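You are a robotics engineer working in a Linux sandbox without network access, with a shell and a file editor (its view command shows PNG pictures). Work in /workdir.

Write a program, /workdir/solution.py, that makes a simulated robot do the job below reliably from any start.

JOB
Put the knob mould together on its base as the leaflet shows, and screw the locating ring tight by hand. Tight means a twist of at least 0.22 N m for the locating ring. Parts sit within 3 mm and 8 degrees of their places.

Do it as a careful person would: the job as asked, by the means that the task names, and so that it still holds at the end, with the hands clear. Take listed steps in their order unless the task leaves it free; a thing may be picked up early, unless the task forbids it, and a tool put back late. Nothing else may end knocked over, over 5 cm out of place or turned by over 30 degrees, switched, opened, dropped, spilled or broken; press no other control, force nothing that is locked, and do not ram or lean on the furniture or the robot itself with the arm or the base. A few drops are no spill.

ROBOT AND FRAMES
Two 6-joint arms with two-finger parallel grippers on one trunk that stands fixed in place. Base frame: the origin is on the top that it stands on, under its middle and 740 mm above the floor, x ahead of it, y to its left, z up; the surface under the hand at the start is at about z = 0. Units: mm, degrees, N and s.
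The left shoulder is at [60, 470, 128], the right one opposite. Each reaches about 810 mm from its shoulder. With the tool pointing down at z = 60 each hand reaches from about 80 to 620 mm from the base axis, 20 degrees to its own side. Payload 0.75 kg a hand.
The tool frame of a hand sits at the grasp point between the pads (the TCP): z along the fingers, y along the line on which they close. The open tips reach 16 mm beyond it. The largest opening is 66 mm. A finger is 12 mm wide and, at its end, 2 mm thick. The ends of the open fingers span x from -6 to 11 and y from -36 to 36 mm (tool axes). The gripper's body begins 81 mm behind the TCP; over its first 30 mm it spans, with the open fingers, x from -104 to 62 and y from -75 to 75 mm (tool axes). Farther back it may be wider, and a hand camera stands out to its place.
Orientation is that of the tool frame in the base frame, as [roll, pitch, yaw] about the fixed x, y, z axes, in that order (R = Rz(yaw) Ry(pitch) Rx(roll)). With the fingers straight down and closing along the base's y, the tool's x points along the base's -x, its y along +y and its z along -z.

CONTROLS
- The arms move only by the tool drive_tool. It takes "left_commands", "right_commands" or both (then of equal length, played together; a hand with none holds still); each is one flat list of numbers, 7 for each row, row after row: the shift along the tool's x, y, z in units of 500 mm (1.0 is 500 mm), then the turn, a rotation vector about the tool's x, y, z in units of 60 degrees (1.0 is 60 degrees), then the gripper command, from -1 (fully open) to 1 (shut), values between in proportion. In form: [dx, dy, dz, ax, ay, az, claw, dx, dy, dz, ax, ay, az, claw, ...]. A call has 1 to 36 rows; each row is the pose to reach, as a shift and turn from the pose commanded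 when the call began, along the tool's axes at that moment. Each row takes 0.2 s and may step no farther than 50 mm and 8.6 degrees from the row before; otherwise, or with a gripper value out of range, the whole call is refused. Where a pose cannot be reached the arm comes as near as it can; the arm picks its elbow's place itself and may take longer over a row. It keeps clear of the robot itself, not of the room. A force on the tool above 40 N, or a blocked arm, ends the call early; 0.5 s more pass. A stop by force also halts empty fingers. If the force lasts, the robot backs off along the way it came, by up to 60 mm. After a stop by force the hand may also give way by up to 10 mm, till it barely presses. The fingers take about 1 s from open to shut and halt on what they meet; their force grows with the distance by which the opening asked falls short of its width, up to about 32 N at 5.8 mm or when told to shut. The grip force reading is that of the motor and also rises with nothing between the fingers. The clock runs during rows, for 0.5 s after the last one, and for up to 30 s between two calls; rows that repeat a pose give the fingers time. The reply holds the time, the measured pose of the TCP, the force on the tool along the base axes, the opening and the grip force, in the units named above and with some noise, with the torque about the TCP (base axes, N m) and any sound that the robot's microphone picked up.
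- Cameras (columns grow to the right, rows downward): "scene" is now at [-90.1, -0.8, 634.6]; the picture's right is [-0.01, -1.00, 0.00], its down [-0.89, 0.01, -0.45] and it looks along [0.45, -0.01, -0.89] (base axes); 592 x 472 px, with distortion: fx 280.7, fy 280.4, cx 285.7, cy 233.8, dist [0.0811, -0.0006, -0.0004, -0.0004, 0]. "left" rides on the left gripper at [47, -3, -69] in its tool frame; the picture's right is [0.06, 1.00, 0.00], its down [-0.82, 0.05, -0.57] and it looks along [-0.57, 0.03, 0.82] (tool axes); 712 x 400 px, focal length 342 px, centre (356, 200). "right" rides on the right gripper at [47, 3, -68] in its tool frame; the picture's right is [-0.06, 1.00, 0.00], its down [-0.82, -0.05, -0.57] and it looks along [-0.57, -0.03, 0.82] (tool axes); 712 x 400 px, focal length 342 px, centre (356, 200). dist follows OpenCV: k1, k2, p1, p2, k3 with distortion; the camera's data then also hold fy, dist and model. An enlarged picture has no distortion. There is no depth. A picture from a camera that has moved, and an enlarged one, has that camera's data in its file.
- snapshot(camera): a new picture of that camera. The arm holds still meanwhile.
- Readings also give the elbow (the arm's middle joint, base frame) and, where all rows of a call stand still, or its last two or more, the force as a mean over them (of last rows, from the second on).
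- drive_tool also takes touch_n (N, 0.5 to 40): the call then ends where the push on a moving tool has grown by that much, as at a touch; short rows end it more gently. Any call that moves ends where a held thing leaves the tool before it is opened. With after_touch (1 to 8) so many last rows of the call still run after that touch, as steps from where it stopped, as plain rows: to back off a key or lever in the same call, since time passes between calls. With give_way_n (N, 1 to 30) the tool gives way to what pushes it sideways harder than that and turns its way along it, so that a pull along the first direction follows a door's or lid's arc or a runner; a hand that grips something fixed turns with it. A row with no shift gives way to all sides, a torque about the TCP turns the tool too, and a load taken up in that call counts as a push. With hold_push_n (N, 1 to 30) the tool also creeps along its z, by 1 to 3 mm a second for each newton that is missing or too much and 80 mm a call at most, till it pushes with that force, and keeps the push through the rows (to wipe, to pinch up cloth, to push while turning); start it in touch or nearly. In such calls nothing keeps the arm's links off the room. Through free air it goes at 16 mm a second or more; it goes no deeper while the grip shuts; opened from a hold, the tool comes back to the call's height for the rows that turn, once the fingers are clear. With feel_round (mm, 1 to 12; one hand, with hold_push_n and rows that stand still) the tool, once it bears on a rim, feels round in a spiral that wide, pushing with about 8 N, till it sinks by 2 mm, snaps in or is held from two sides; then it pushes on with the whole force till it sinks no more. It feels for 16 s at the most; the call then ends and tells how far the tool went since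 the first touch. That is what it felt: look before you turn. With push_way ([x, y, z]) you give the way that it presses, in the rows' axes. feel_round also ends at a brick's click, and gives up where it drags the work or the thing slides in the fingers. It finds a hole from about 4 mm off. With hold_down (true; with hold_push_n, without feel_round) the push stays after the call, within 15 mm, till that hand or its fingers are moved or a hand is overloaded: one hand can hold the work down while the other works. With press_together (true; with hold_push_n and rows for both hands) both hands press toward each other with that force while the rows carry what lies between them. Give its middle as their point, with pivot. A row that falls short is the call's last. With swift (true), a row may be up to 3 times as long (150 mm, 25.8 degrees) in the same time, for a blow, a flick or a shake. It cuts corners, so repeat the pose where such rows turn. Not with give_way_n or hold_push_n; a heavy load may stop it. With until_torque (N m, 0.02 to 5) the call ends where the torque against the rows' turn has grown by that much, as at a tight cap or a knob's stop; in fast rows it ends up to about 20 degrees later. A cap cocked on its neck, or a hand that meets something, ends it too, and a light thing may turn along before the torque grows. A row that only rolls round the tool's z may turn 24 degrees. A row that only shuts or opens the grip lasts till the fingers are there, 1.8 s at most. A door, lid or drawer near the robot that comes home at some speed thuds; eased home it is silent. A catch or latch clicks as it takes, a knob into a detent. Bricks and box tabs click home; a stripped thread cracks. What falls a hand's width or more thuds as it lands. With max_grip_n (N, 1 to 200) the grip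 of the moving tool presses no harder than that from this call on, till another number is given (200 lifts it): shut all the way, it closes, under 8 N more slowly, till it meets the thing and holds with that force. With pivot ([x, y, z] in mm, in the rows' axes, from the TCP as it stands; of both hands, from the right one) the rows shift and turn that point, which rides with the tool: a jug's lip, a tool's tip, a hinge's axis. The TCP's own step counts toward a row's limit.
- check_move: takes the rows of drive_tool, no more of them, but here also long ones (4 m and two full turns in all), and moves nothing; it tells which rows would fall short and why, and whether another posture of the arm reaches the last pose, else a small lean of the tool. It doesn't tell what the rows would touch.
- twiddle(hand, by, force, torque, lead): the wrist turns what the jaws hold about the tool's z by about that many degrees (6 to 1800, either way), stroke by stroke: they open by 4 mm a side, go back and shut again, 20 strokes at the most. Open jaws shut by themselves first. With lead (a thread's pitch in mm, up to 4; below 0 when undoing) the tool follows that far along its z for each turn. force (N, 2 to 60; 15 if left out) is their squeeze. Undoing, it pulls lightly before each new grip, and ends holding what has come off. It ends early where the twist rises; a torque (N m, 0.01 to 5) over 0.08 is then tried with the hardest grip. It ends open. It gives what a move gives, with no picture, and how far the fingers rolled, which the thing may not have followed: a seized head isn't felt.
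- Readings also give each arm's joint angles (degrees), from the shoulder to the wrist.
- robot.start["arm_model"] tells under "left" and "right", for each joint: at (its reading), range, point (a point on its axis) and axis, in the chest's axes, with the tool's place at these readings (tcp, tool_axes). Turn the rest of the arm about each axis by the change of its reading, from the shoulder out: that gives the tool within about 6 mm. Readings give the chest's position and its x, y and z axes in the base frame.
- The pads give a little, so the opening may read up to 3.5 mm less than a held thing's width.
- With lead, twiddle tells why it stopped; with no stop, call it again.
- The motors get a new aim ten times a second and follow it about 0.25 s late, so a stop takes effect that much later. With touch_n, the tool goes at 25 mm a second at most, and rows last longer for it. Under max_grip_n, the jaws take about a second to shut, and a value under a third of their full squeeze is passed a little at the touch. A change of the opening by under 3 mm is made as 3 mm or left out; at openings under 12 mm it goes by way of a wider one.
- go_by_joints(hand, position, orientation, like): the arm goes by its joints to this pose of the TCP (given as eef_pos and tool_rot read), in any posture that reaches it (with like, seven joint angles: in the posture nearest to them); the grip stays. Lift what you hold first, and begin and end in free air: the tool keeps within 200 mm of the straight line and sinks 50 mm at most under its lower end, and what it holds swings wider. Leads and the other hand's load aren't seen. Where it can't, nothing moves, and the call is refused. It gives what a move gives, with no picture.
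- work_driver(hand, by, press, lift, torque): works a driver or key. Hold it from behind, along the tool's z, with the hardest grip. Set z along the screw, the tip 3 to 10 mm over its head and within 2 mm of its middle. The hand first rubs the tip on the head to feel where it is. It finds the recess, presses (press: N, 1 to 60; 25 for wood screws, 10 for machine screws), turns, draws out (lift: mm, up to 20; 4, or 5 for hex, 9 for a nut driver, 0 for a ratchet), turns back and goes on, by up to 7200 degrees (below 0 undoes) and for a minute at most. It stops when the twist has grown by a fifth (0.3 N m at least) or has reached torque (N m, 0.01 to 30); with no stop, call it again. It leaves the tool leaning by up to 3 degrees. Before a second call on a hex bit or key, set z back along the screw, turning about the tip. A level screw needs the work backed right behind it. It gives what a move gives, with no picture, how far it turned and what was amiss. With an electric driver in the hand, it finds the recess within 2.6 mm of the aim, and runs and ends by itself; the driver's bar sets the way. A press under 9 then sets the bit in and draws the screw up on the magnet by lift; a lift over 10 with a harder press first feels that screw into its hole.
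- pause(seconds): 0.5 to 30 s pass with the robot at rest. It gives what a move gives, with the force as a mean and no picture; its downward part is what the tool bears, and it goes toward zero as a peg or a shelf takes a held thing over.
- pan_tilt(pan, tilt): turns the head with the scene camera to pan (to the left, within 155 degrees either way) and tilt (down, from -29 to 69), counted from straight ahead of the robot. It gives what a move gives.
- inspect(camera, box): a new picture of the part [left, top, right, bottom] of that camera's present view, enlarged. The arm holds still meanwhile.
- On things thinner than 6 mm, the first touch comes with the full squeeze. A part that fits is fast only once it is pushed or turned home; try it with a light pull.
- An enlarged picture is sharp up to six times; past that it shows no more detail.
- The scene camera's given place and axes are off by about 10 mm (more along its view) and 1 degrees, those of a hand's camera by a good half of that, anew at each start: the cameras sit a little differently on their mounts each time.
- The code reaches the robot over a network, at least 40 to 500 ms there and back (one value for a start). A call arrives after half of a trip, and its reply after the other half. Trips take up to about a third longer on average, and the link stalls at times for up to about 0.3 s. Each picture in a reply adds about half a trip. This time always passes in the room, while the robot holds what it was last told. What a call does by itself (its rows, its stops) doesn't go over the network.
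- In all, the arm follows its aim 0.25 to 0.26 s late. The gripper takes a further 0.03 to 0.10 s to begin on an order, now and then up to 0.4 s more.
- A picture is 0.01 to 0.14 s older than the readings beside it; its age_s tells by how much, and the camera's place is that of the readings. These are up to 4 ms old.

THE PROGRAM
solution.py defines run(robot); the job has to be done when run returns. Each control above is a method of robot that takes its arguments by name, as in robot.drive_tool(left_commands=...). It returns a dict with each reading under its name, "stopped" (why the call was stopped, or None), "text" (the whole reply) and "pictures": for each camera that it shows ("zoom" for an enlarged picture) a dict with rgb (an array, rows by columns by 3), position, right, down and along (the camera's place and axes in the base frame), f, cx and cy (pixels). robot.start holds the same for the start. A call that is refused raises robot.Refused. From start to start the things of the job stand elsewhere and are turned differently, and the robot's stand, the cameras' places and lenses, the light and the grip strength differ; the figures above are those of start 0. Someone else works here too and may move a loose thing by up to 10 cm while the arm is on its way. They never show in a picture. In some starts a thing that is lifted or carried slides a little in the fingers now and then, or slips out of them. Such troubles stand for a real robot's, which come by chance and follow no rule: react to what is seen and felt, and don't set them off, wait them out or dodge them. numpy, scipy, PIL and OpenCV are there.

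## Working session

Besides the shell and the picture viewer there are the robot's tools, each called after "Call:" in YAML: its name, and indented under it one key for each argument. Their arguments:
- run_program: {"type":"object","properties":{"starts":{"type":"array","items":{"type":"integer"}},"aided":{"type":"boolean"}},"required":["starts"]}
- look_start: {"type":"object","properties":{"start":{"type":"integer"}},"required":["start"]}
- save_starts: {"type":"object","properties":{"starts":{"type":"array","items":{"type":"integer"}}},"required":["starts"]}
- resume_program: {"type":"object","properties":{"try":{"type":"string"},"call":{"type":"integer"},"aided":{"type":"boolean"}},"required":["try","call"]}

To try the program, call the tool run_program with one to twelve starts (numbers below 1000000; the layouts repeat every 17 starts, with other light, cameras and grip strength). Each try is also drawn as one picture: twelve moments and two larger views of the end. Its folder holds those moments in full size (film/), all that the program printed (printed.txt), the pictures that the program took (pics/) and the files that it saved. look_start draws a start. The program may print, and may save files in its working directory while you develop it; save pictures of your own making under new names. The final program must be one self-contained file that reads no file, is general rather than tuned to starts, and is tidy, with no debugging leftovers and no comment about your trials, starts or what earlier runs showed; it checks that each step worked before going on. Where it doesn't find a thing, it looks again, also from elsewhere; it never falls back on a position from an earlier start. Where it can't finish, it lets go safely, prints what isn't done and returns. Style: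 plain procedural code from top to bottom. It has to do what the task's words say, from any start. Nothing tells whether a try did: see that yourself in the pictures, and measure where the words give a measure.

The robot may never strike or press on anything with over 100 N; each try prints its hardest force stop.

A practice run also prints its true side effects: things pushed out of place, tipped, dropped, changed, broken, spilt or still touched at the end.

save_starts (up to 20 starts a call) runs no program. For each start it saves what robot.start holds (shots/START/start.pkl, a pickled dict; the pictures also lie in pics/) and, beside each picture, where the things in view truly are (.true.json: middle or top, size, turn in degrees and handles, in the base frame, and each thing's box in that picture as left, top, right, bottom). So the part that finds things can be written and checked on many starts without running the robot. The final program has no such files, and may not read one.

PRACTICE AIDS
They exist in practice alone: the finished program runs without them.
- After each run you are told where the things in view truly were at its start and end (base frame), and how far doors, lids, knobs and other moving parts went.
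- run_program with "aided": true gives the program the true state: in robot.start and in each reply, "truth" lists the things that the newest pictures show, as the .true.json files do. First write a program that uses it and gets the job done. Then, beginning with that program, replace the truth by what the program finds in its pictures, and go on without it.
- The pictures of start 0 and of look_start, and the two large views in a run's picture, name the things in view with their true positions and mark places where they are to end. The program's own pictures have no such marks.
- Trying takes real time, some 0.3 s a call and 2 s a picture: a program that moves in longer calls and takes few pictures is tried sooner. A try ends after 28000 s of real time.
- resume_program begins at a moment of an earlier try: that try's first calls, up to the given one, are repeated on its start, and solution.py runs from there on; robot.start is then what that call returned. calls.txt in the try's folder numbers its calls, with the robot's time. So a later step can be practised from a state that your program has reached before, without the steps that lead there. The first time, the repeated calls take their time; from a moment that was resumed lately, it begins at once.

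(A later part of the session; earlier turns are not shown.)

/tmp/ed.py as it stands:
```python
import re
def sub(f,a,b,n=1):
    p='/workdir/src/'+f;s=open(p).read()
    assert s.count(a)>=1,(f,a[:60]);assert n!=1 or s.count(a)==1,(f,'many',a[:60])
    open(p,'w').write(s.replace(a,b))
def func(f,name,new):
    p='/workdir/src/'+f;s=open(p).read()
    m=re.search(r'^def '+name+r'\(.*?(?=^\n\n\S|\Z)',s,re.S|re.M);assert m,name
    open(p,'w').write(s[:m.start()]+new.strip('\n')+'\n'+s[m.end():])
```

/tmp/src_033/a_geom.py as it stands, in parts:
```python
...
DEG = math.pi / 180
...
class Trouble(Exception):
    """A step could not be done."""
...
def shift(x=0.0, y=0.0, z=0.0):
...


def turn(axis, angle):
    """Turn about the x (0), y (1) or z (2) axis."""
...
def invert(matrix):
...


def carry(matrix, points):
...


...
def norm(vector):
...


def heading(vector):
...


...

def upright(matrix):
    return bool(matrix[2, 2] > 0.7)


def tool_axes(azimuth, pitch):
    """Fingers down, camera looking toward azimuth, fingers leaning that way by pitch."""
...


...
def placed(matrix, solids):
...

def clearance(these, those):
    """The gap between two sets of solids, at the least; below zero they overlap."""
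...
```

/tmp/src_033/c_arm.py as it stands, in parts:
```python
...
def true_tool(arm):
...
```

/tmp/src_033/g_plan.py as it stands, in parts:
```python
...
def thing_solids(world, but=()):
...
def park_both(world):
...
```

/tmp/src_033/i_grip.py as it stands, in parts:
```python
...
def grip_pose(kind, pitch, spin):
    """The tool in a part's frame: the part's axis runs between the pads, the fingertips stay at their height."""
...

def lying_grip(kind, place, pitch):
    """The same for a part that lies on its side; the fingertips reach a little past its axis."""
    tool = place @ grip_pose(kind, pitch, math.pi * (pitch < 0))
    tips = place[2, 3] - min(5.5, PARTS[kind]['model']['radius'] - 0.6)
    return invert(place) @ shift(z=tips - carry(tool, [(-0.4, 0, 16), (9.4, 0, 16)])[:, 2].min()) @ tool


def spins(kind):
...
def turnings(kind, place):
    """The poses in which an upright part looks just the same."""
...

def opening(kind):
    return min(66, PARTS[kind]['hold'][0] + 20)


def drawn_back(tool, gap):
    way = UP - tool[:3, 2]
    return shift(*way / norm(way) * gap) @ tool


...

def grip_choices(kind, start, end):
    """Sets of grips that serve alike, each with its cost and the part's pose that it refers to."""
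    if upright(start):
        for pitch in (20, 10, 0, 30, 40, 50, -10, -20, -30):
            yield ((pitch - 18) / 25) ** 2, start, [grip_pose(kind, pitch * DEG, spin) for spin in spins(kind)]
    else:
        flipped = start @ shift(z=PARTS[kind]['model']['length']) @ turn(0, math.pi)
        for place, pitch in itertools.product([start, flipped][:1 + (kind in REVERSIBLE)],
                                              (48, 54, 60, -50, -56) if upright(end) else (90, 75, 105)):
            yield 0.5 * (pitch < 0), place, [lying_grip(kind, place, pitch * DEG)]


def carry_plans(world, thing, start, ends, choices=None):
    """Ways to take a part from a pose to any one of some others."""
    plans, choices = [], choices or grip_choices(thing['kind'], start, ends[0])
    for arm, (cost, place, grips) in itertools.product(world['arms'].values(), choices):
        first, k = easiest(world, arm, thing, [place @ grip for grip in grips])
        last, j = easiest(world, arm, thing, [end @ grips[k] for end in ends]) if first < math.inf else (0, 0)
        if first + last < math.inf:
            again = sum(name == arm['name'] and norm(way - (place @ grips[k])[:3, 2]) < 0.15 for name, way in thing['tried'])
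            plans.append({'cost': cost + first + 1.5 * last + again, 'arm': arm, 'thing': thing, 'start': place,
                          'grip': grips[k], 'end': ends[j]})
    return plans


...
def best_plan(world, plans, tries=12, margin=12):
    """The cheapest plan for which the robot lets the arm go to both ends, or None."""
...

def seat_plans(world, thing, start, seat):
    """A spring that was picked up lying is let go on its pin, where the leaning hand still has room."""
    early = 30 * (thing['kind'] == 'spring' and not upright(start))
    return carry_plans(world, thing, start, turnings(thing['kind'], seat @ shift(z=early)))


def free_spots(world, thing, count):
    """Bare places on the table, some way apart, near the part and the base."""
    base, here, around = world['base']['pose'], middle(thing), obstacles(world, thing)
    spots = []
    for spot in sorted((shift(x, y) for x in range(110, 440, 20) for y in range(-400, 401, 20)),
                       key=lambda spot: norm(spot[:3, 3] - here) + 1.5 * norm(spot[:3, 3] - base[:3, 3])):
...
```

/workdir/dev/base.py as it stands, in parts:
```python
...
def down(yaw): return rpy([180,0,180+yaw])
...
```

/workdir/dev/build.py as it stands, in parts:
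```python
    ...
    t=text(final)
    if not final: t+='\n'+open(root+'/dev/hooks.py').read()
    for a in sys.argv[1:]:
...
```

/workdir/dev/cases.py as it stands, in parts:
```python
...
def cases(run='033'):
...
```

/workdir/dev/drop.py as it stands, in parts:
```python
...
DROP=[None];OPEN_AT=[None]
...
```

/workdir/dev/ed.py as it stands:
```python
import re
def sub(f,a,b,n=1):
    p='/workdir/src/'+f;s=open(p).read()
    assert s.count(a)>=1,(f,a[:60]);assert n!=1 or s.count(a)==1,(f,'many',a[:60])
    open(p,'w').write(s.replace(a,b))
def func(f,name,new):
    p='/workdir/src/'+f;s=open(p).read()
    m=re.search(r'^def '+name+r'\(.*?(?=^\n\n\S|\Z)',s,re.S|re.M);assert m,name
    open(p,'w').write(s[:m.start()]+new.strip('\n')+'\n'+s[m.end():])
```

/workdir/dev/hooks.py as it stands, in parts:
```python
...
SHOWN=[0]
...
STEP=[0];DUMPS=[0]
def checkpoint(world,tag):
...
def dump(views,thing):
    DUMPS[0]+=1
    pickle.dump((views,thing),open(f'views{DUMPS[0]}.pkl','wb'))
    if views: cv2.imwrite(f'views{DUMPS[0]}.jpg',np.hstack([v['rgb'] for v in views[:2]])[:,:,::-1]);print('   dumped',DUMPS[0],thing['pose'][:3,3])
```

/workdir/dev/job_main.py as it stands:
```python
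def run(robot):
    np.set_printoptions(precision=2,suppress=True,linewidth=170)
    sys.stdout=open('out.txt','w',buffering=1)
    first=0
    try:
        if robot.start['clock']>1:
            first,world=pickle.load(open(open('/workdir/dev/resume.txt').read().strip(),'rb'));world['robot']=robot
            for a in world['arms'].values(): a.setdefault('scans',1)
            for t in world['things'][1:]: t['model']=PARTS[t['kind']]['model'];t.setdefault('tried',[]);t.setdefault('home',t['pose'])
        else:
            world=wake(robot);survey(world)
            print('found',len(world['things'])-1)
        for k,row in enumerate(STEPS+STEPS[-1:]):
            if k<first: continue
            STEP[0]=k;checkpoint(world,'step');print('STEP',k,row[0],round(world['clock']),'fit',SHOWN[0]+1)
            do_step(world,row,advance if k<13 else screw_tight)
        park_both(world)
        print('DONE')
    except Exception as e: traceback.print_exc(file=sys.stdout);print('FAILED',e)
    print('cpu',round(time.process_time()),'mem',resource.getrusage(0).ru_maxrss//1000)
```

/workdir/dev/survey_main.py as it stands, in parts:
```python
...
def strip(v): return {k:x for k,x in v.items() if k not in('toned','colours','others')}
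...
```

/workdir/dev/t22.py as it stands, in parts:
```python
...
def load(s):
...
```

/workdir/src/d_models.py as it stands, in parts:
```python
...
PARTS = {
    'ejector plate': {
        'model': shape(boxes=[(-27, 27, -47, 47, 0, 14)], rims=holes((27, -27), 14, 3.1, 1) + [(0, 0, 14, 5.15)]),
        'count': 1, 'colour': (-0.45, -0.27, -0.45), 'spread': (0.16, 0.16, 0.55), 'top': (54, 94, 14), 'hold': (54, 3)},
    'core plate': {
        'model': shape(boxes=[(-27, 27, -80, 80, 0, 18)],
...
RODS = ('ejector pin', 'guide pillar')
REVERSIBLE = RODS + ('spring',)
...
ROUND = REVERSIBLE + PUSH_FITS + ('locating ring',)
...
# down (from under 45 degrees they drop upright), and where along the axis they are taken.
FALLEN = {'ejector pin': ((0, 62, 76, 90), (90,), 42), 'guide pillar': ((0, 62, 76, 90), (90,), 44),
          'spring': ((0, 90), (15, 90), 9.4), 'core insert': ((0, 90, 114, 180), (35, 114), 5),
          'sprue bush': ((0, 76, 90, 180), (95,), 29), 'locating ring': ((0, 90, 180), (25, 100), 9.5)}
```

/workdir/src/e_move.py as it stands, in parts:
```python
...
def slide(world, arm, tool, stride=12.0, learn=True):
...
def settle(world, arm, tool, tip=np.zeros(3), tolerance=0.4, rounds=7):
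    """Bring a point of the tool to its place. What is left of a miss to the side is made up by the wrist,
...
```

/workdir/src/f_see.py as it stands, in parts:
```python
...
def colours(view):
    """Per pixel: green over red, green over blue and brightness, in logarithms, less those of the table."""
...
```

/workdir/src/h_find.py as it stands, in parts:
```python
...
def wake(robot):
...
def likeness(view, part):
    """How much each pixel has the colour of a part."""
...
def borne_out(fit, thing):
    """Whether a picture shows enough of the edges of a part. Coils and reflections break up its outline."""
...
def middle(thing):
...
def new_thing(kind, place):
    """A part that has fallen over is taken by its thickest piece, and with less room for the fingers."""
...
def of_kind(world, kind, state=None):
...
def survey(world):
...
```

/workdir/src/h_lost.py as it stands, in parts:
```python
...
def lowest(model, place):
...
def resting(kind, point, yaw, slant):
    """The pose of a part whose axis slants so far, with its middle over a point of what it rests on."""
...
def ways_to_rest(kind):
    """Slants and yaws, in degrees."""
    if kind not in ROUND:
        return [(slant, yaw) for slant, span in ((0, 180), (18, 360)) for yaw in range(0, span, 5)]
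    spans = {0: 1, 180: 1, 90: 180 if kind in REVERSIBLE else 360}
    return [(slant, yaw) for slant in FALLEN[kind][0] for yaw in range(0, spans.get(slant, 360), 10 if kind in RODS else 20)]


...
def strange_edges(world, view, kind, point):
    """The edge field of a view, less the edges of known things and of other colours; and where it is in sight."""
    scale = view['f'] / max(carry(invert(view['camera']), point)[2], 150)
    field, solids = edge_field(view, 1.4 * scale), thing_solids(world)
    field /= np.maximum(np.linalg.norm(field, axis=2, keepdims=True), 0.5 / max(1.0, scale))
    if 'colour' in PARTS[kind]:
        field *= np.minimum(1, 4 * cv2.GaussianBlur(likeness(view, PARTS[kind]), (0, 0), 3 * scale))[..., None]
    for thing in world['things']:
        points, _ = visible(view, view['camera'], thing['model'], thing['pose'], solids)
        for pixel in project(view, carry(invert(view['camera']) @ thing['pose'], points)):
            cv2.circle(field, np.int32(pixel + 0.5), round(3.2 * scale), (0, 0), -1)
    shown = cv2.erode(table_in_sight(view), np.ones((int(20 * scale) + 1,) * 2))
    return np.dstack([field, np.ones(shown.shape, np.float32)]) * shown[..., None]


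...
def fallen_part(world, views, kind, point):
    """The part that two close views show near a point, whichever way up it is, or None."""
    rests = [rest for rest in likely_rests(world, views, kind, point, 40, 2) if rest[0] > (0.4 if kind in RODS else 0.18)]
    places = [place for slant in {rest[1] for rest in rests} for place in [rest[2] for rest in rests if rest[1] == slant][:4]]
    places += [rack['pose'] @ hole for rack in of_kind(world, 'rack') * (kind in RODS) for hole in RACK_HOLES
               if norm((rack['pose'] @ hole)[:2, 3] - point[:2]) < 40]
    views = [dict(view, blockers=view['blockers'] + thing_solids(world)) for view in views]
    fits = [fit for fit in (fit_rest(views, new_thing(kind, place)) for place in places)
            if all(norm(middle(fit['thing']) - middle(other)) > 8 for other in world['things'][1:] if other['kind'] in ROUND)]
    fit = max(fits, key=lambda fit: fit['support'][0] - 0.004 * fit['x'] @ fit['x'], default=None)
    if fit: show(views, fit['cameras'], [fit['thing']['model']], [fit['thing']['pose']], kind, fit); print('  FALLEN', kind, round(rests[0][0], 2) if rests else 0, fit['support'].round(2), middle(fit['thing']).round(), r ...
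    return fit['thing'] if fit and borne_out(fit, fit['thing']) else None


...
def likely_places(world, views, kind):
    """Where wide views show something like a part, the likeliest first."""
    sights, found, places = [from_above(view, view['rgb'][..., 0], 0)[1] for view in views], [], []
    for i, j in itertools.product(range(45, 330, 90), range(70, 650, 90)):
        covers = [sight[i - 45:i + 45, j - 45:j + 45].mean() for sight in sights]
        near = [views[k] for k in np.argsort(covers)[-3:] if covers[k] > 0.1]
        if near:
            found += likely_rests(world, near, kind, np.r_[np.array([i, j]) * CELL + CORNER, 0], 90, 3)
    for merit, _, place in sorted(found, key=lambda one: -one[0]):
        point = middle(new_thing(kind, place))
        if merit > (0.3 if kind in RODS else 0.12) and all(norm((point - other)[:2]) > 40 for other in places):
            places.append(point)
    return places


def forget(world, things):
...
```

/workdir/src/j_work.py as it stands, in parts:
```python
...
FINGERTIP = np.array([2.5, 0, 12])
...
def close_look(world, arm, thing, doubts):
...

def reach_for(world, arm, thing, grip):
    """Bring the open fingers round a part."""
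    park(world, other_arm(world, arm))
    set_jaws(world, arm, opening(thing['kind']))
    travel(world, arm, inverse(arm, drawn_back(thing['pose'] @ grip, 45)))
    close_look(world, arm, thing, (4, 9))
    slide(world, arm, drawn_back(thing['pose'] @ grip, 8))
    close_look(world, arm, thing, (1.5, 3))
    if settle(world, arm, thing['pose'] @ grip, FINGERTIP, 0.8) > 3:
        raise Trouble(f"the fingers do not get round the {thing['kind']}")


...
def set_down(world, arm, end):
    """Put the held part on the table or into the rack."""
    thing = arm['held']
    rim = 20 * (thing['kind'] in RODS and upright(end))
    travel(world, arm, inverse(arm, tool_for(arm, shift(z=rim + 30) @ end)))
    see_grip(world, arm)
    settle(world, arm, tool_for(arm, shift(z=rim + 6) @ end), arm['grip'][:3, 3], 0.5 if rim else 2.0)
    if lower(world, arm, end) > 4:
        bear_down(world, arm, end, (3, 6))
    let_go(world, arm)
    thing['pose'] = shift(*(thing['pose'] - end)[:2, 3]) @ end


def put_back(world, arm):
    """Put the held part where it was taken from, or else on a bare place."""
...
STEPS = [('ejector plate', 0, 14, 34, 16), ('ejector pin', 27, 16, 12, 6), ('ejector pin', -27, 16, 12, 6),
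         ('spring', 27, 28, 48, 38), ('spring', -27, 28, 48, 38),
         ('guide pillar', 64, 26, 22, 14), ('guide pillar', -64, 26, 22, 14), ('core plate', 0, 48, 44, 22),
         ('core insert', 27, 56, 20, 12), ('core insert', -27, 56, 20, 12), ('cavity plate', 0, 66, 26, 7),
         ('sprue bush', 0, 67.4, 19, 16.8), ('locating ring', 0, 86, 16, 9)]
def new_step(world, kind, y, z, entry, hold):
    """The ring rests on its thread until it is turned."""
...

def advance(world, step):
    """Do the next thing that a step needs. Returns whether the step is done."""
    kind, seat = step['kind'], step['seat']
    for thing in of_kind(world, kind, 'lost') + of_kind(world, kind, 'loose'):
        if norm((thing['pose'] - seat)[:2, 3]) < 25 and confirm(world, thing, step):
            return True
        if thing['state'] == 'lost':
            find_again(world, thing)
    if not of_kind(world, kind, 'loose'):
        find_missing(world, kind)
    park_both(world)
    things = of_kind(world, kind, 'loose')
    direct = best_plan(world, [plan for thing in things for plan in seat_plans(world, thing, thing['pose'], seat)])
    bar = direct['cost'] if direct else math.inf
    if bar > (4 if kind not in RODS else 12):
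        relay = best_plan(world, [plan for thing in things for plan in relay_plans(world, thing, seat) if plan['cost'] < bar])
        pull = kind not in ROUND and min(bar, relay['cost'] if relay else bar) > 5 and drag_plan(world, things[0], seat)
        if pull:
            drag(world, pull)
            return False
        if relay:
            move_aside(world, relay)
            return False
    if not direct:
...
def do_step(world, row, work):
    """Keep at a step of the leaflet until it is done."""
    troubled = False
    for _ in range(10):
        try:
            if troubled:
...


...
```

View /tmp/a.png

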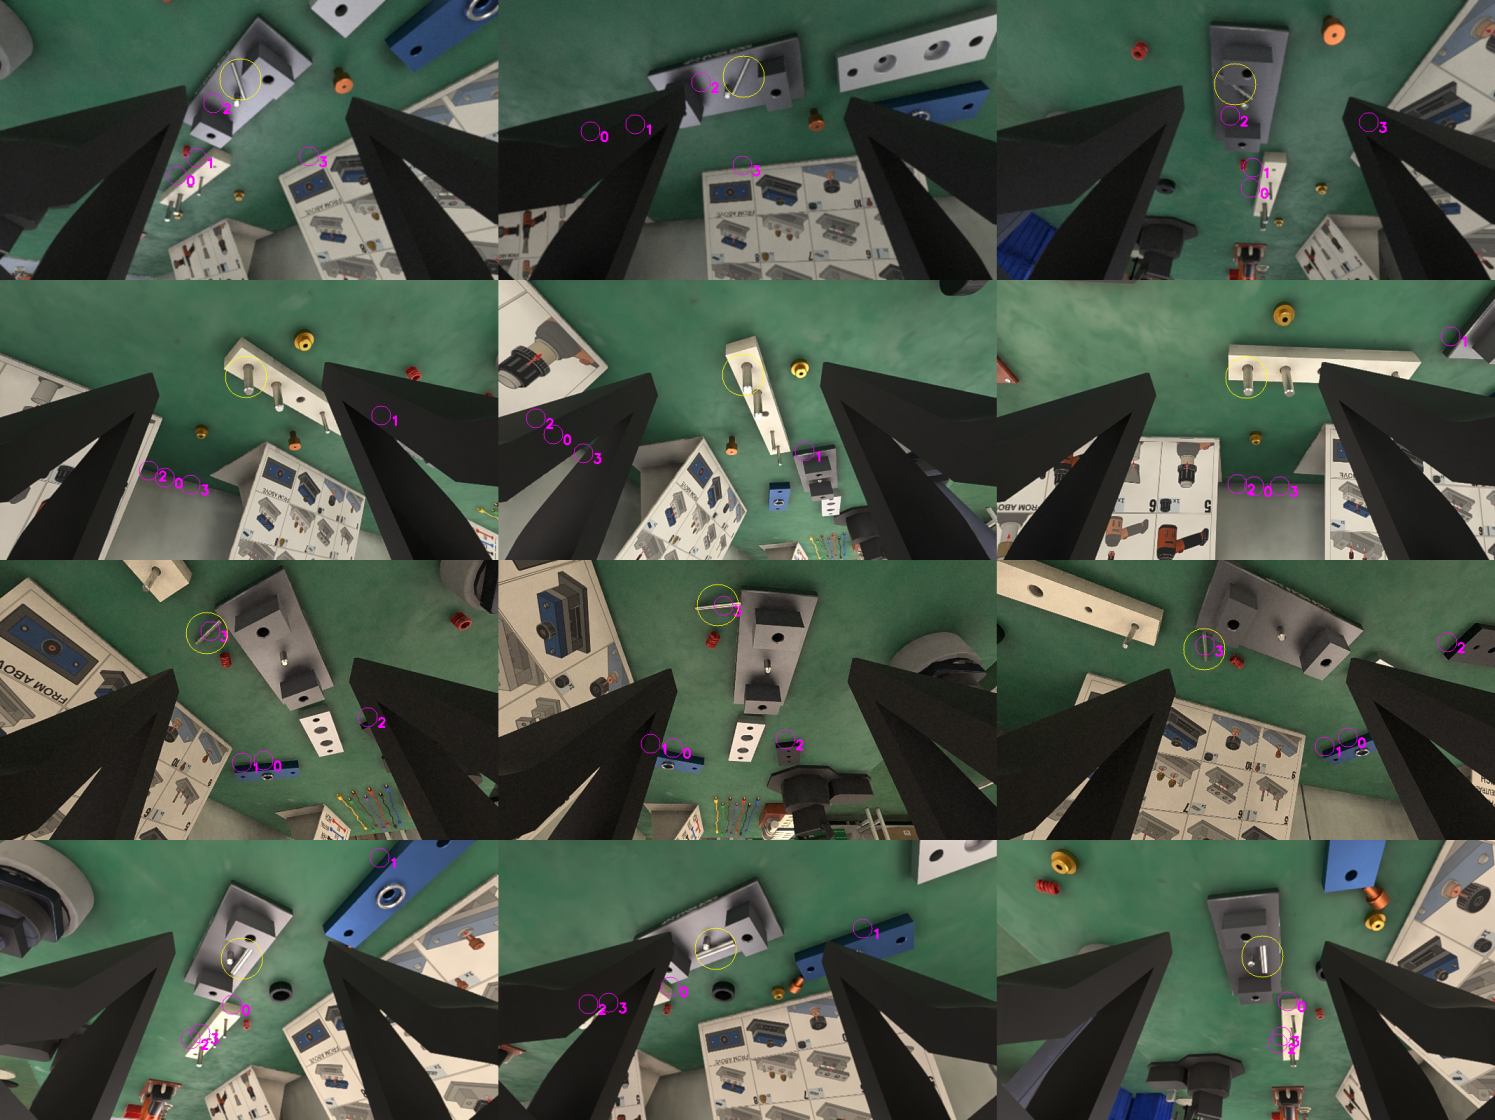

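```bash
cd /workdir/dev; python - <<'E'
from ed import *
sub('h_lost.py',"""    if 'colour' in PARTS[kind]:
        field *= np.minimum(1, 4 * cv2.GaussianBlur(likeness(view, PARTS[kind]), (0, 0), 3 * scale))[..., None]
""","""    if kind in RODS:  # bare steel gleams in a thin strip
        like = np.float32(cv2.morphologyEx(colours(view)[..., 2], cv2.MORPH_TOPHAT, np.ones((int(9 * scale) + 2,) * 2)) > 0.25)
    else:
        like = likeness(view, PARTS[kind])
    field *= np.minimum(1, 4 * cv2.GaussianBlur(like, (0, 0), 3 * scale))[..., None]
""")
sub('h_lost.py',"round(3.2 * scale), (0, 0)","round(2.5 * scale + 2), (0, 0)")
sub('h_lost.py',"""[rest[2] for rest in rests if rest[1] == slant][:4]]
""","""[rest[2] for rest in rests if rest[1] == slant][:7]
              if slant not in LEANING or clearance(placed(place, PARTS[kind]['model']['solids']), thing_solids(world)) < 5]
""")
sub('h_lost.py',"for slant, span in ((0, 180), (18, 360))","for slant, span in ((0, 180), (LEANING[0], 360))")
sub('d_models.py',"FALLEN = {'ejector pin': ((0, 62, 76, 90), (90,), 42), 'guide pillar': ((0, 62, 76, 90), (90,), 44),","FALLEN = {'ejector pin': ((0, 62, 75, 90), (90,), 42), 'guide pillar': ((0, 62, 75, 90), (90,), 44),")
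open('../src/d_models.py','a').write("LEANING = (18, 62, 75)  # a plate or a rod stays at these slants only against something\n")
sub('h_lost.py',"""    return fit['thing'] if fit and borne_out(fit, fit['thing']) else None
""","""    if not fit or not borne_out(fit, fit['thing']):
        return None
    thing = fit['thing']
    thing['pose'][2, 3] += max(0, -2 - lowest(thing['model'], thing['pose']))
    return thing
""")
E
(timeout 570 python t34.py wide 1.4 2.4 4.3 6.1 7.2 7.5 11.6 13.3 > /tmp/o1.txt 2>&1 &) ; timeout 560 python t34.py zoom pin pillar 7.6 13.5 8.7 4.4| grep -o "^[0-9.]* \[.*\] [0-9]* \|FALLEN.*\|NOT F.*" | cut -c1-150; sleep 120; cat /tmp/o1.txt
```

```text
1.2 [355.0, -205.0, 37.0] 0 -90.0  FALLEN guide pillar 0 [0.9] [ 350. -212.   45.] 0 
1.4 [277.0, 131.0, 17.0] 90 -128.0  FALLEN ejector pin 0.69 [0.94] [273. 129.  15.] 90 
2.2 [255.0, -305.0, 37.0] 0 -90.0  FALLEN guide pillar 0 [0.93] [ 250. -304.   43.] 0 
2.4 [191.0, -86.0, 3.0] 90 -76.0  FALLEN ejector pin 0.75 [0.71] [192. -85.   1.] 92 
4.3 [363.0, -176.0, 27.0] 90 -162.0  FALLEN ejector pin 0.57 [0.72] [ 354. -173.   27.] 90 
4.4 [362.0, 84.0, 11.0] 90 
FALLEN sprue bush 0.35 [0.61] [359.  83.  11.] 94 -156
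4.5 [355.0, -355.0, 37.0] 0 -88.0  FALLEN guide pillar 0 [0.93] [ 349. -356.   43.] 0 
6.1 [288.0, 240.0, 17.0] 90 -91.0  FALLEN ejector pin 0.75 [0.74] [283. 244.  15.] 89 
6.3 [355.0, -55.0, 37.0] 0 -93.0  FALLEN guide pillar 0 [0.95] [356. -52.  45.] 0 
7.2 [310.0, -67.0, 10.0] 105 123.0  FALLEN ejector pin 0.67 [0.8] [317. -60.  -1.] 99 
7.5 [358.0, -202.0, 6.0] 90 
FALLEN guide pillar 0.75 [0.68] [ 360. -196.    5.] 86 72
7.6 [397.0, -118.0, 11.0] 114 130.0  FALLEN core insert 0.47 [0.87] [ 398. -118.   12.] 114 
8.1 [355.0, -206.0, 34.0] 0 -90.0  FALLEN ejector pin 0 [0.82] [ 350. -203.   38.] 0 
8.2 [354.0, -405.0, 37.0] 0 -89.0  FALLEN guide pillar 0 [0.89] [ 348. -404.   44.] 0 
8.7 [353.0, -7.0, 17.0] 19 -90.0  FALLEN core plate 0.71 [0.8] [347.  -5.  19.] 19 
10.3 [355.0, -305.0, 37.0] 0 -90.0  FALLEN guide pillar 0 [0.92] [ 351. -309.   45.] 0 
11.1 [305.0, -205.0, 34.0] 0 -90.0  FALLEN ejector pin 0 [0.91] [ 304. -206.   39.] 0 
11.6 [258.0, 13.0, 20.0] 90 -1.0  FALLEN guide pillar 0.51 [0.79] [258.  19.  19.] 91 
12.5 [355.0, -5.0, 34.0] 1 -96.0  FALLEN ejector pin 0 [0.95] [353.  -8.  39.] 1 
12.6 [355.0, -155.0, 37.0] 0 -92.0  FALLEN guide pillar 0 [0.85] [ 352. -158.   43.] 0 
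13.3 [242.0, -178.0, 3.0] 90 -117.0  FALLEN ejector pin 0.71 [0.8] [ 236. -178.    2.] 90 
13.5 [143.0, -6.0, 11.0] 90 -100.0  FALLEN sprue bush 0.35 [0.82] [144.  -7.  11.] 90 
1.4 or pin 90 away 13 [6] 32 s
2.4 or pin 90 away 81 [2, 150] 26 s
4.3 or pin 90 away 102 [13, 149] 30 s
6.1 or pin 90 away 40 [7] 34 s
7.2 or pin 105 away 60 [4] 34 s
```

```bash
cd /workdir/dev; python - <<'E'
from ed import *
sub('h_lost.py',"rest[0] > (0.4 if kind in RODS else 0.18)","rest[0] > 0.2")
sub('h_lost.py',"merit > (0.3 if kind in RODS else 0.12)","merit > 0.12")
E
(timeout 1500 python t34.py neg > /tmp/o2.txt 2>&1 &) 
python - <<'E'
from ed import *
func('i_grip.py','lying_grip','''
def fallen_grip(kind, place, pitch, roll):
    """The same for a part that has fallen over, with the fingertips just over what it rests on; for a pin, on it."""
    model = PARTS[kind]['model']
    tool = place @ shift(z=FALLEN[kind][2]) @ tool_axes(0, pitch) @ turn(2, roll) @ shift(-3.5, 0, -8)
    tips = carry(tool, [(-0.4, 0, 16), (9.4, 0, 16)])[:, 2].min()
    return invert(place) @ shift(z=max(0, lowest(model, place) + 1.5 * (model['radius'] > 4) - tips)) @ tool
''')
s=open('../src/i_grip.py').read()
a=s.index("def opening(");b=s.index("def drawn_back(");s=s[:a]+s[b:]
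open('../src/i_grip.py','w').write(s)
sub('i_grip.py',"opening(thing['kind'])","thing['opening']")
sub('j_work.py',"opening(thing['kind'])","thing['opening']",0)
sub('a_geom.py','''def upright(matrix):
    return bool(matrix[2, 2] > 0.7)
''','''def slant_of(matrix):
    return math.acos(min(1.0, max(-1.0, matrix[2, 2])))


def upright(matrix):
    return slant_of(matrix) < 45 * DEG
''')
func('i_grip.py','grip_choices','''
def grip_choices(kind, start, end):
    """Sets of grips that serve alike, each with its cost and the part's pose that it refers to. To right a part,
    the hand leans one way to take it and the other way to put it down."""
    if upright(start):
        return [(((pitch - 18) / 25) ** 2, start, [grip_pose(kind, pitch * DEG, spin) for spin in spins(kind)])
                for pitch in (20, 10, 0, 30, 40, 50, -10, -20, -30)]
    flipped = start @ shift(z=PARTS[kind]['model']['length']) @ turn(0, math.pi)
    choices = []
    for place in [start, flipped][:1 + (kind in REVERSIBLE)]:
        first, last = slant_of(place), slant_of(end)
        for yaw in np.arange(0, 360, 30) * DEG if first > 170 * DEG else [heading(place[:, 2])]:
            level = shift(*place[:3, 3]) @ turn(2, yaw) @ turn(1, first)
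            for pitch, roll in itertools.product((first + last) / 2 + np.arange(-15, 22, 6) * DEG, (0, math.pi)):
                if max(abs(pitch - first), abs(pitch - last)) < 70 * DEG:
                    choices.append(((pitch - first) ** 2 + (pitch - last) ** 2, level, [fallen_grip(kind, level, pitch, roll)]))
    return choices
''')
sub('i_grip.py',"plans, choices = [], choices or grip_choices(thing['kind'], start, ends[0])","plans, choices = [], choices or grip_choices(thing['kind'], start, ends[0])")
func('i_grip.py','seat_plans','''
def seat_plans(world, thing, start, seat):
    """A fallen part that can be stood up on the table is stood up first."""
    if not upright(start) and FALLEN[thing['kind']][1][0] < 45:
        return []
    return carry_plans(world, thing, start, turnings(thing['kind'], seat))


def least_cost(plans):
    return min((plan['cost'] for plan in plans), default=math.inf)
''')
func('i_grip.py','relay_plans','''
def relay_stops(world, thing, seat):
    """Sets of poses on the table in which a part could be put down, each with the cost of the way on from there."""
    kind = thing['kind']
    for spot in free_spots(world, thing, 5 if thing['fallen'] else 12):
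        if not thing['fallen']:
            yield least_cost(seat_plans(world, thing, spot, seat)), turnings(kind, spot)
            continue
        standing, lying = ([resting(kind, spot[:3, 3], yaw * DEG, FALLEN[kind][1][k] * DEG) for yaw in range(0, 360, 20)] for k in (0, -1))
        if upright(standing[0]):
            onward = least_cost(seat_plans(world, thing, spot, seat))
            yield onward, standing
            yield from ((onward + 0.5 + least_cost(carry_plans(world, thing, place, standing)), [place]) for place in lying)
        else:
            yield from ((least_cost(seat_plans(world, thing, place, seat)), [place]) for place in lying)


def relay_plans(world, thing, seat):
    """Ways to put a part down where it can be taken better; their cost includes the way on from there."""
    stops = sorted(relay_stops(world, thing, seat), key=lambda stop: stop[0])[:24]
    return [dict(plan, cost=plan['cost'] + onward + 0.5) for onward, ends in stops if onward < (16 if thing['fallen'] else 8)
            for plan in carry_plans(world, thing, thing['pose'], ends)]
''')
sub('j_work.py',"""    slide(world, arm, drawn_back(thing['pose'] @ grip, 8))
    close_look(world, arm, thing, (1.5, 3))
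    if settle(world, arm, thing['pose'] @ grip, FINGERTIP, 0.8) > 3:
        raise Trouble(f"the fingers do not get round the {thing['kind']}")
""","""    slide(world, arm, shift(z=6 * thing['fallen']) @ drawn_back(thing['pose'] @ grip, 8))
    close_look(world, arm, thing, (1.5, 3))
    if settle(world, arm, shift(z=6 * thing['fallen']) @ thing['pose'] @ grip, FINGERTIP, 0.8) > 3:
        raise Trouble(f"the fingers do not get round the {thing['kind']}")
    if thing['fallen']:
        feel_down(world, arm, 6 + 6 * (thing['kind'] in RODS))
""")
sub('j_work.py',"def reach_for(",'''def feel_down(world, arm, depth):
    """Lower the hand by so much, or until its fingertips touch."""
    start = true_tool(arm)
    for gone in range(3, depth + 1, 3):
        slide(world, arm, shift(z=-gone) @ start, learn=False)
        print('  feel', gone, (true_tool(arm) - start)[:3, 3].round(1), round(arm['force']))  #dev
        if true_tool(arm)[2, 3] > start[2, 3] - gone + 2.5:
            return


def reach_for(''')
sub('j_work.py',"""    thing['pose'] = shift(*(thing['pose'] - end)[:2, 3]) @ end
""","""    thing['pose'] = shift(*(thing['pose'] - end)[:2, 3]) @ end
    if thing['fallen']:  # it may tip or roll
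        thing['state'] = 'lost'
""")
sub('j_work.py',"""    if bar > (4 if kind not in RODS else 12):
""","""    if bar > (12 if kind in RODS and not direct_fallen else 4):
""".replace("not direct_fallen","not things[0]['fallen']"))
s=open('../src/j_work.py').read();a=s.index("def advance(");print(s[a:a+1500])
E
```

```text
def advance(world, step):
    """Do the next thing that a step needs. Returns whether the step is done."""
    kind, seat = step['kind'], step['seat']
    for thing in of_kind(world, kind, 'lost') + of_kind(world, kind, 'loose'):
        if norm((thing['pose'] - seat)[:2, 3]) < 25 and confirm(world, thing, step):
            return True
        if thing['state'] == 'lost':
            find_again(world, thing)
    if not of_kind(world, kind, 'loose'):
        find_missing(world, kind)
    park_both(world)
    things = of_kind(world, kind, 'loose')
    direct = best_plan(world, [plan for thing in things for plan in seat_plans(world, thing, thing['pose'], seat)])
    bar = direct['cost'] if direct else math.inf
    if bar > (12 if kind in RODS and not things[0]['fallen'] else 4):
        relay = best_plan(world, [plan for thing in things for plan in relay_plans(world, thing, seat) if plan['cost'] < bar])
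        pull = kind not in ROUND and min(bar, relay['cost'] if relay else bar) > 5 and drag_plan(world, things[0], seat)
        if pull:
            drag(world, pull)
            return False
        if relay:
            move_aside(world, relay)
            return False
    if not direct:
        raise Trouble(f'no way to bring the {kind} to its seat')
    arm, thing = direct['arm'], direct['thing']
    pick_up(world, direct)
    insert(world, arm, direct['end'], step)
    return confirm(world, thing, step, other_arm(world, arm))


def recover(world, step):
    """Get both han
```

```bash
cd /workdir/dev; python - <<'E'
from ed import *
sub('j_work.py',"""    things = of_kind(world, kind, 'loose')
    direct =""","""    things = of_kind(world, kind, 'loose')
    things = [thing for thing in things if thing['fallen'] or norm((thing['pose'] - seat)[:2, 3]) < 80][:1] or things
    direct =""")
sub('j_work.py',"    for _ in range(10):\n        try:","    for _ in range(14):\n        try:")
E
cat > t36.py <<'E'
from cases import *
def show(*a): pass
allowed=lambda *a:True
want=sys.argv[1:]
def lean(t): return round(math.degrees(math.acos(-t[2,2]))*(-1 if t[2,0]>0 else 1))
for c in cases():
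    kind=c['thing']['kind']
    if not c['mine'] or want and c['name'] not in want and kind.split()[-1] not in want: continue
    m=c['mine'][0];w=c['world']
    if m['tilt']<5 and m['centre'][2]<20 or kind in RODS and m['tilt']<5: continue
    sys.stdout=open('/dev/null','w');t=fallen_part(w,c['zoom'][:2],kind,c['point']);sys.stdout=sys.__stdout__
    if not t: continue
    k=[r[0] for r in STEPS].index(kind);step=new_step(w,*STEPS[k]);seat=step['seat']
    if m['centre'][2]<13 or k>7:
        for r in STEPS[:k]:
            o=new_thing(r[0],new_step(w,*r)['seat']);o['state']='fitted'
            if m['centre'][2]<13: w['things'].append(o)
    w['things'].append(t)
    for a in w['arms'].values(): a['q']=a['home'];a['width']=60
    out=f"{c['name']} {kind[-6:]} {m['tilt']} z{m['centre'][2]:.0f}:";t0=time.time()
    for n in range(4):
        direct=best_plan(w,seat_plans(w,t,t['pose'],seat));bar=direct['cost'] if direct else math.inf
        relay=bar>4 and best_plan(w,[p for p in relay_plans(w,t,seat) if p['cost']<bar])
        p=relay or direct
        if not p: out+=' NO WAY';break
        out+=f" {'relay' if relay else 'seat'} {p['arm']['name'][0]} {p['cost']:.1f} ({lean(p['start']@p['grip'])},{lean(p['end']@p['grip'])})"+(f"->{round(slant_of(p['end'])/DEG)}" if relay else '')
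        if not relay: break
        forget(w,[t]);s=slant_of(p['end'])/DEG;ctr=carry(p['end'],(0,0,t['model']['edges'][:,2].max()/2))*(1,1,0)
        t=new_thing(kind,resting(kind,ctr,heading(p['end'][:,2]),0 if s<45 else (114 if s>110 else 90)*DEG));w['things'].append(t)
    print(out,round(time.time()-t0),'s',flush=True)
E
timeout 575 python t36.py; cat /tmp/o2.txt
```

```text
1.7 cavity plate fit007 ejector pin sup [0.51] n [32 31] x [ 0.1  1.9  0.2 -0.  -0.9 -0.8]
  FALLEN ejector pin 0.31 [0.51] [404. 121.   3.] 86 115 []
1.7 cavity plate fit008 guide pillar sup [0.63] n [32 54] x [-1.4  3.7  0.7 -0.  -0.7 -0.8]
  FALLEN guide pillar 0.27 [0.63] [372. 184.   7.] 87 114 []Traceback (most recent call last):
  File "/workdir/src/e_move.py", line 39, in allowed
    text = world['robot'].check_move(**as_rows(arm, path))['text']
           ~~~~~^^^^^^^^^
KeyError: 'robot'

During handling of the above exception, another exception occurred:

Traceback (most recent call last):
  File "/workdir/dev/t36.py", line 23, in <module>
    relay=bar>4 and best_plan(w,[p for p in relay_plans(w,t,seat) if p['cost']<bar])
                    ~~~~~~~~~^^^^^^^^^^^^^^^^^^^^^^^^^^^^^^^^^^^^^^^^^^^^^^^^^^^^^^^
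  File "/workdir/src/i_grip.py", line 104, in best_plan
    if all(within_reach(world, plan['arm'], plan[stop] @ plan['grip'], margin) for stop in ('start', 'end')):
       ~~~^^^^^^^^^^^^^^^^^^^^^^^^^^^^^^^^^^^^^^^^^^^^^^^^^^^^^^^^^^^^^^^^^^^^^^^^^^^^^^^^^^^^^^^^^^^^^^^^^^
  File "/workdir/src/i_grip.py", line 104, in <genexpr>
    if all(within_reach(world, plan['arm'], plan[stop] @ plan['grip'], margin) for stop in ('start', 'end')):
           ~~~~~~~~~~~~^^^^^^^^^^^^^^^^^^^^^^^^^^^^^^^^^^^^^^^^^^^^^^^^^^^^^^^
  File "/workdir/src/i_grip.py", line 98, in within_reach
    return allowed(world, arm, [raised(arm, stops[0], 200)] + stops)
  File "/workdir/src/e_move.py", line 40, in allowed
    except world['robot'].Refused as refusal:
           ~~~~~^^^^^^^^^
KeyError: 'robot'
```

```bash
cd /workdir/dev; sed -i 's/^def show(\*a): pass/import lib;lib.show=lambda *a:0/; s/^allowed=lambda \*a:True/lib.allowed=lambda *a:True/' t36.py; rm -f fit*.jpg; timeout 575 python t36.py; cat /tmp/o2.txt | grep -o "^[0-9.]* [a-z ]*[a-z] f\|^[0-9.]* [a-z ]* F.*\|FALLEN.*"
```

```text
1.4 or pin 90 z17: relay l 9.0 (-15,-15)->90 seat l 2.8 (42,-48) 21 s
1.5 insert 90 z12: relay l 3.8 (19,-37)->35 seat l 0.8 (20,20) 21 s
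2.1 g ring 90 z21: relay r 3.9 (-20,-10)->100 relay r 1.5 (-29,36)->25 seat l 0.0 (20,20) 48 s
2.3 e bush 90 z11: relay r 6.1 (-5,-1)->95 seat l 3.2 (30,-60) 12 s
2.4 or pin 90 z3: relay r 3.0 (2,4)->90 seat l 2.3 (42,-48) 19 s
4.1 insert 90 z12: relay l 2.8 (25,-31)->35 seat l 0.8 (20,20) 27 s
4.2 g ring 180 z10: relay r 11.1 (37,-43)->100 relay r 2.4 (29,-36)->25 seat r 0.6 (20,20) 76 s
4.3 or pin 90 z27: relay r 4.6 (-3,-3)->90 seat l 2.9 (36,-54) 24 s
4.4 e bush 90 z11: relay l 9.8 (4,2)->95 seat l 4.3 (30,-60) 22 s
4.6 spring 90 z7: relay r 5.7 (-1,-5)->90 relay r 3.5 (40,-35)->15 seat r 0.6 (10,10) 84 s
4.7  plate 0 z32: seat l 0.6 (10,10) 0 s
6.1 or pin 90 z17: seat l 4.5 (48,-42) 31 s
6.2 spring 90 z21: relay l 5.9 (-1,-5)->90 relay l 2.9 (40,-35)->15 seat l 0.6 (10,10) 86 s
6.5 e bush 90 z11: relay l 7.0 (-1,-5)->95 seat l 2.9 (36,-54) 13 s
1.7 cavity plate f
  FALLEN ejector pin 0.31 [0.51] [404. 121.   3.] 86 115 []
1.7 cavity plate f
  FALLEN guide pillar 0.27 [0.63] [372. 184.   7.] 87 114 []
2.3 sprue bush f
  FALLEN core insert 0.21 [0.54] [336. -34.  15.] 112 -71 []
2.5 core insert FALLEN sprue bush 0.39 [0.77] [327. -38.  10.] 89 18 [[332.0, -40.0, 11.0]]
2.5 core insert f
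  FALLEN ejector pin 0.52 [0.53] [328. -37.   5.] 88 19 []
2.6 spring f
  FALLEN ejector pin 0.52 [0.56] [190. -85.   2.] 95 15 [[191.0, -86.0, 3.0]]
4.2 locating ring FALLEN ejector pin 0.39 [0.84] [473.   2.  11.] 90 88 []
4.2 locating ring f
  FALLEN guide pillar 0.27 [0.54] [475. -30.   3.] 88 90 []
4.3 ejector pin f
  FALLEN guide pillar 0.28 [0.47] [ 348. -180.   47.] 61 111 []
4.4 sprue bush f
  FALLEN ejector pin 0.49 [0.51] [362.  84.  13.] 69 -172 []
4.6 spring FALLEN locating ring 0.64 [0.84] [431. -24.   7.] 180 -159 [[435.0, -22.0, 10.0]]
4.7 cavity plate f
  FALLEN guide pillar 0.34 [0.5] [444. 208.  23.] 49 164 []
6.1 ejector pin f
  FALLEN guide pillar 0.41 [0.46] [271. 236.  20.] 96 178 []
6.2 spring f
  FALLEN ejector pin 0.74 [0.67] [294. 228.  17.] 90 -4 [[288.0, 225.0, 17.0]]
6.2 spring f
  FALLEN guide pillar 0.42 [0.46] [283. 236.  20.] 91 -4 []
6.3 guide pillar f
  FALLEN ejector pin 0.27 [0.66] [353. -51.  43.] 0 138 []
6.5 sprue bush f
  FALLEN ejector pin 0.46 [0.46] [388. 203.   5.] 77 83 []
6.7 cavity plate f
  FALLEN ejector pin 0.25 [0.56] [513. 496.   6.] 90 54 []
7.2 ejector pin FALLEN spring 0.39 [0.75] [314. -17.   6.] 96 68 [[317.0, -16.0, 7.0]]
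7.5 guide pillar f
  FALLEN ejector pin 0.85 [0.68] [ 359. -196.    3.] 89 68 []
8.7 core plate f
  FALLEN ejector pin 0.26 [0.5] [378. -47.   4.] 90 90 []
11.2 sprue bush f
  FALLEN ejector pin 0.34 [0.49] [392.  96.  12.] 80 -46 []
11.2 sprue bush f
  FALLEN guide pillar 0.28 [0.53] [386. 106.   5.] 95 126 []
11.3 core insert f
  FALLEN spring 0.72 [0.54] [  6. 142.   7.] 91 160 [[6.0, 146.0, 7.0]]
11.5 spring FALLEN core insert 0.44 [0.93] [ 47. 170.  10.] 1 65 [[48.0, 171.0, 10.0]]
11.6 guide pillar FALLEN ejector pin 0.73 [0.81] [257.  12.  29.] 89 -91 []
11.7 ejector plate f
  FALLEN locating ring 0.39 [0.5] [117. 297.  22.] 85 -65 []
12.3 sprue bush f
  FALLEN guide pillar 0.36 [0.56] [352.  96.   9.] 90 33 []
```

```bash
cd /workdir/dev; pkill -f t34.py; python - <<'E'
from ed import *
sub('h_lost.py',"rest[0] > 0.2]","rest[0] > (0.35 if kind in RODS else 0.2)]")
sub('h_lost.py',"""            if all(norm(middle(fit['thing']) - middle(other)) > 8 for other in world['things'][1:] if other['kind'] in ROUND)]
""","""            if all(norm(middle(fit['thing']) - middle(other)) > 8 for other in world['things'] if other['kind'] in ROUND)
            and clearance(placed(fit['thing']['pose'], fit['thing']['model']['solids']), world['tall']) > 0]
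""")
sub('h_lost.py',"""    if not fit or not borne_out(fit, fit['thing']):
""","""    if not fit or not borne_out(fit, fit['thing']) or fit['support'][0] < (0.5 if kind == 'spring' else 0.56):
""")
sub('h_lost.py',"round(math.acos(min(1, fit['thing']['pose'][2, 2])) / DEG)","round(slant_of(fit['thing']['pose']) / DEG)")
E
cat > fall_main.py <<'E'
_pick_up=pick_up;ARMED=[None]
def pick_up(world,plan):
    _pick_up(world,plan)
    DROP[0],ARMED[0]=ARMED[0],None
def run(robot):
    np.set_printoptions(precision=2,suppress=True,linewidth=170)
    sys.stdout=open('out.txt','w',buffering=1)
    first=0
    try:
        if robot.start['clock']>1:
            first,world=pickle.load(open(open('/workdir/dev/resume.txt').read().strip(),'rb'));world['robot']=robot
        else:
            world=wake(robot);survey(world)
            print('found',len(world['things'])-1)
        rnd=np.random.default_rng(int(abs(world['base']['pose'][0,3])*1000))
        drops=[rnd.choice(p) for p in ([1,2],[3,4],[5,6],[8,9])]+[11,12]
        for k,row in enumerate(STEPS+STEPS[-1:]):
            if k<first: continue
            STEP[0]=k;checkpoint(world,'step');print('STEP',k,row[0],round(world['clock']),'fit',SHOWN[0]+1,'cpu',round(time.process_time()))
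            ARMED[0]=rnd.uniform(0.4,0.85) if k in drops and not (first and k==first) else None
            try: do_step(world,row,advance if k<13 else screw_tight)
            except Trouble as t:
                print('STEP FAILED',t)
                if k in (0,7,10,12): break
                forget(world,[x for x in of_kind(world,row[0]) if x['state']=='lost' or x['fallen'] and x['state']!='fitted'])
        park_both(world)
        print('DONE')
    except Exception as e: traceback.print_exc(file=sys.stdout);print('FAILED',e)
    print('cpu',round(time.process_time()),'mem',resource.getrusage(0).ru_maxrss//1000)
E
python - <<'E'
s=open('hooks.py').read()
s=s.replace("pickle.dump((views,thing),open(f'views{DUMPS[0]}.pkl','wb'))","pickle.dump(([{k:x for k,x in v.items() if k not in('colours','table')} for v in views],thing),open(f'views{DUMPS[0]}.pkl','wb'))")
open('hooks.py','w').write(s)
s=open('job_main.py').read()
s=s.replace("""            for a in world['arms'].values(): a.setdefault('scans',1)
            for t in world['things'][1:]: t['model']=PARTS[t['kind']]['model'];t.setdefault('tried',[]);t.setdefault('home',t['pose'])
""","""            for t in world['things'][1:]: t.update({**new_thing(t['kind'],t['pose']),**t,'model':PARTS[t['kind']]['model']})
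""")
open('job_main.py','w').write(s)
E
grep -n "\['fallen'\]\|'fallen'" ../src/*.py | cut -c1-140; cd ..; python dev/build.py dev/drop.py dev/fall_main.py
```

```text
../src/h_find.py:132:    least = 0.45 if thing['fallen'] else 0.5 if thing['kind'] == 'spring' else 0.6
../src/h_find.py:185:    tilt = (2 if thing['fallen'] else 0.5) * DEG
../src/h_find.py:186:    spread = np.array([doubt, doubt, 1.5, tilt, tilt, doubt / 80 * (thing['kind'] not in ROUND or thing['fallen'])])
../src/h_find.py:221:            'fallen': fallen, 'girth': girth, 'opening': min(66, girth + (12 if fallen else 20))}
../src/h_lost.py:171:        forget(world, of_kind(world, 'rack') + [rod for rods in RODS for rod in of_kind(world, rods, 'loose') if not ro
../src/i_grip.py:135:    for spot in free_spots(world, thing, 5 if thing['fallen'] else 12):
../src/i_grip.py:136:        if not thing['fallen']:
../src/i_grip.py:151:    return [dict(plan, cost=plan['cost'] + onward + 0.5) for onward, ends in stops if onward < (16 if thing['fallen'] e
../src/j_work.py:33:    slide(world, arm, shift(z=6 * thing['fallen']) @ drawn_back(thing['pose'] @ grip, 8))
../src/j_work.py:35:    if settle(world, arm, shift(z=6 * thing['fallen']) @ thing['pose'] @ grip, FINGERTIP, 0.8) > 3:
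../src/j_work.py:37:    if thing['fallen']:
../src/j_work.py:145:    if thing['fallen']:  # it may tip or roll
../src/j_work.py:478:    things = [thing for thing in things if thing['fallen'] or norm((thing['pose'] - seat)[:2, 3]) < 80][:1] or things
../src/j_work.py:481:    if bar > (12 if kind in RODS and not things[0]['fallen'] else 4):
2302 lines
```

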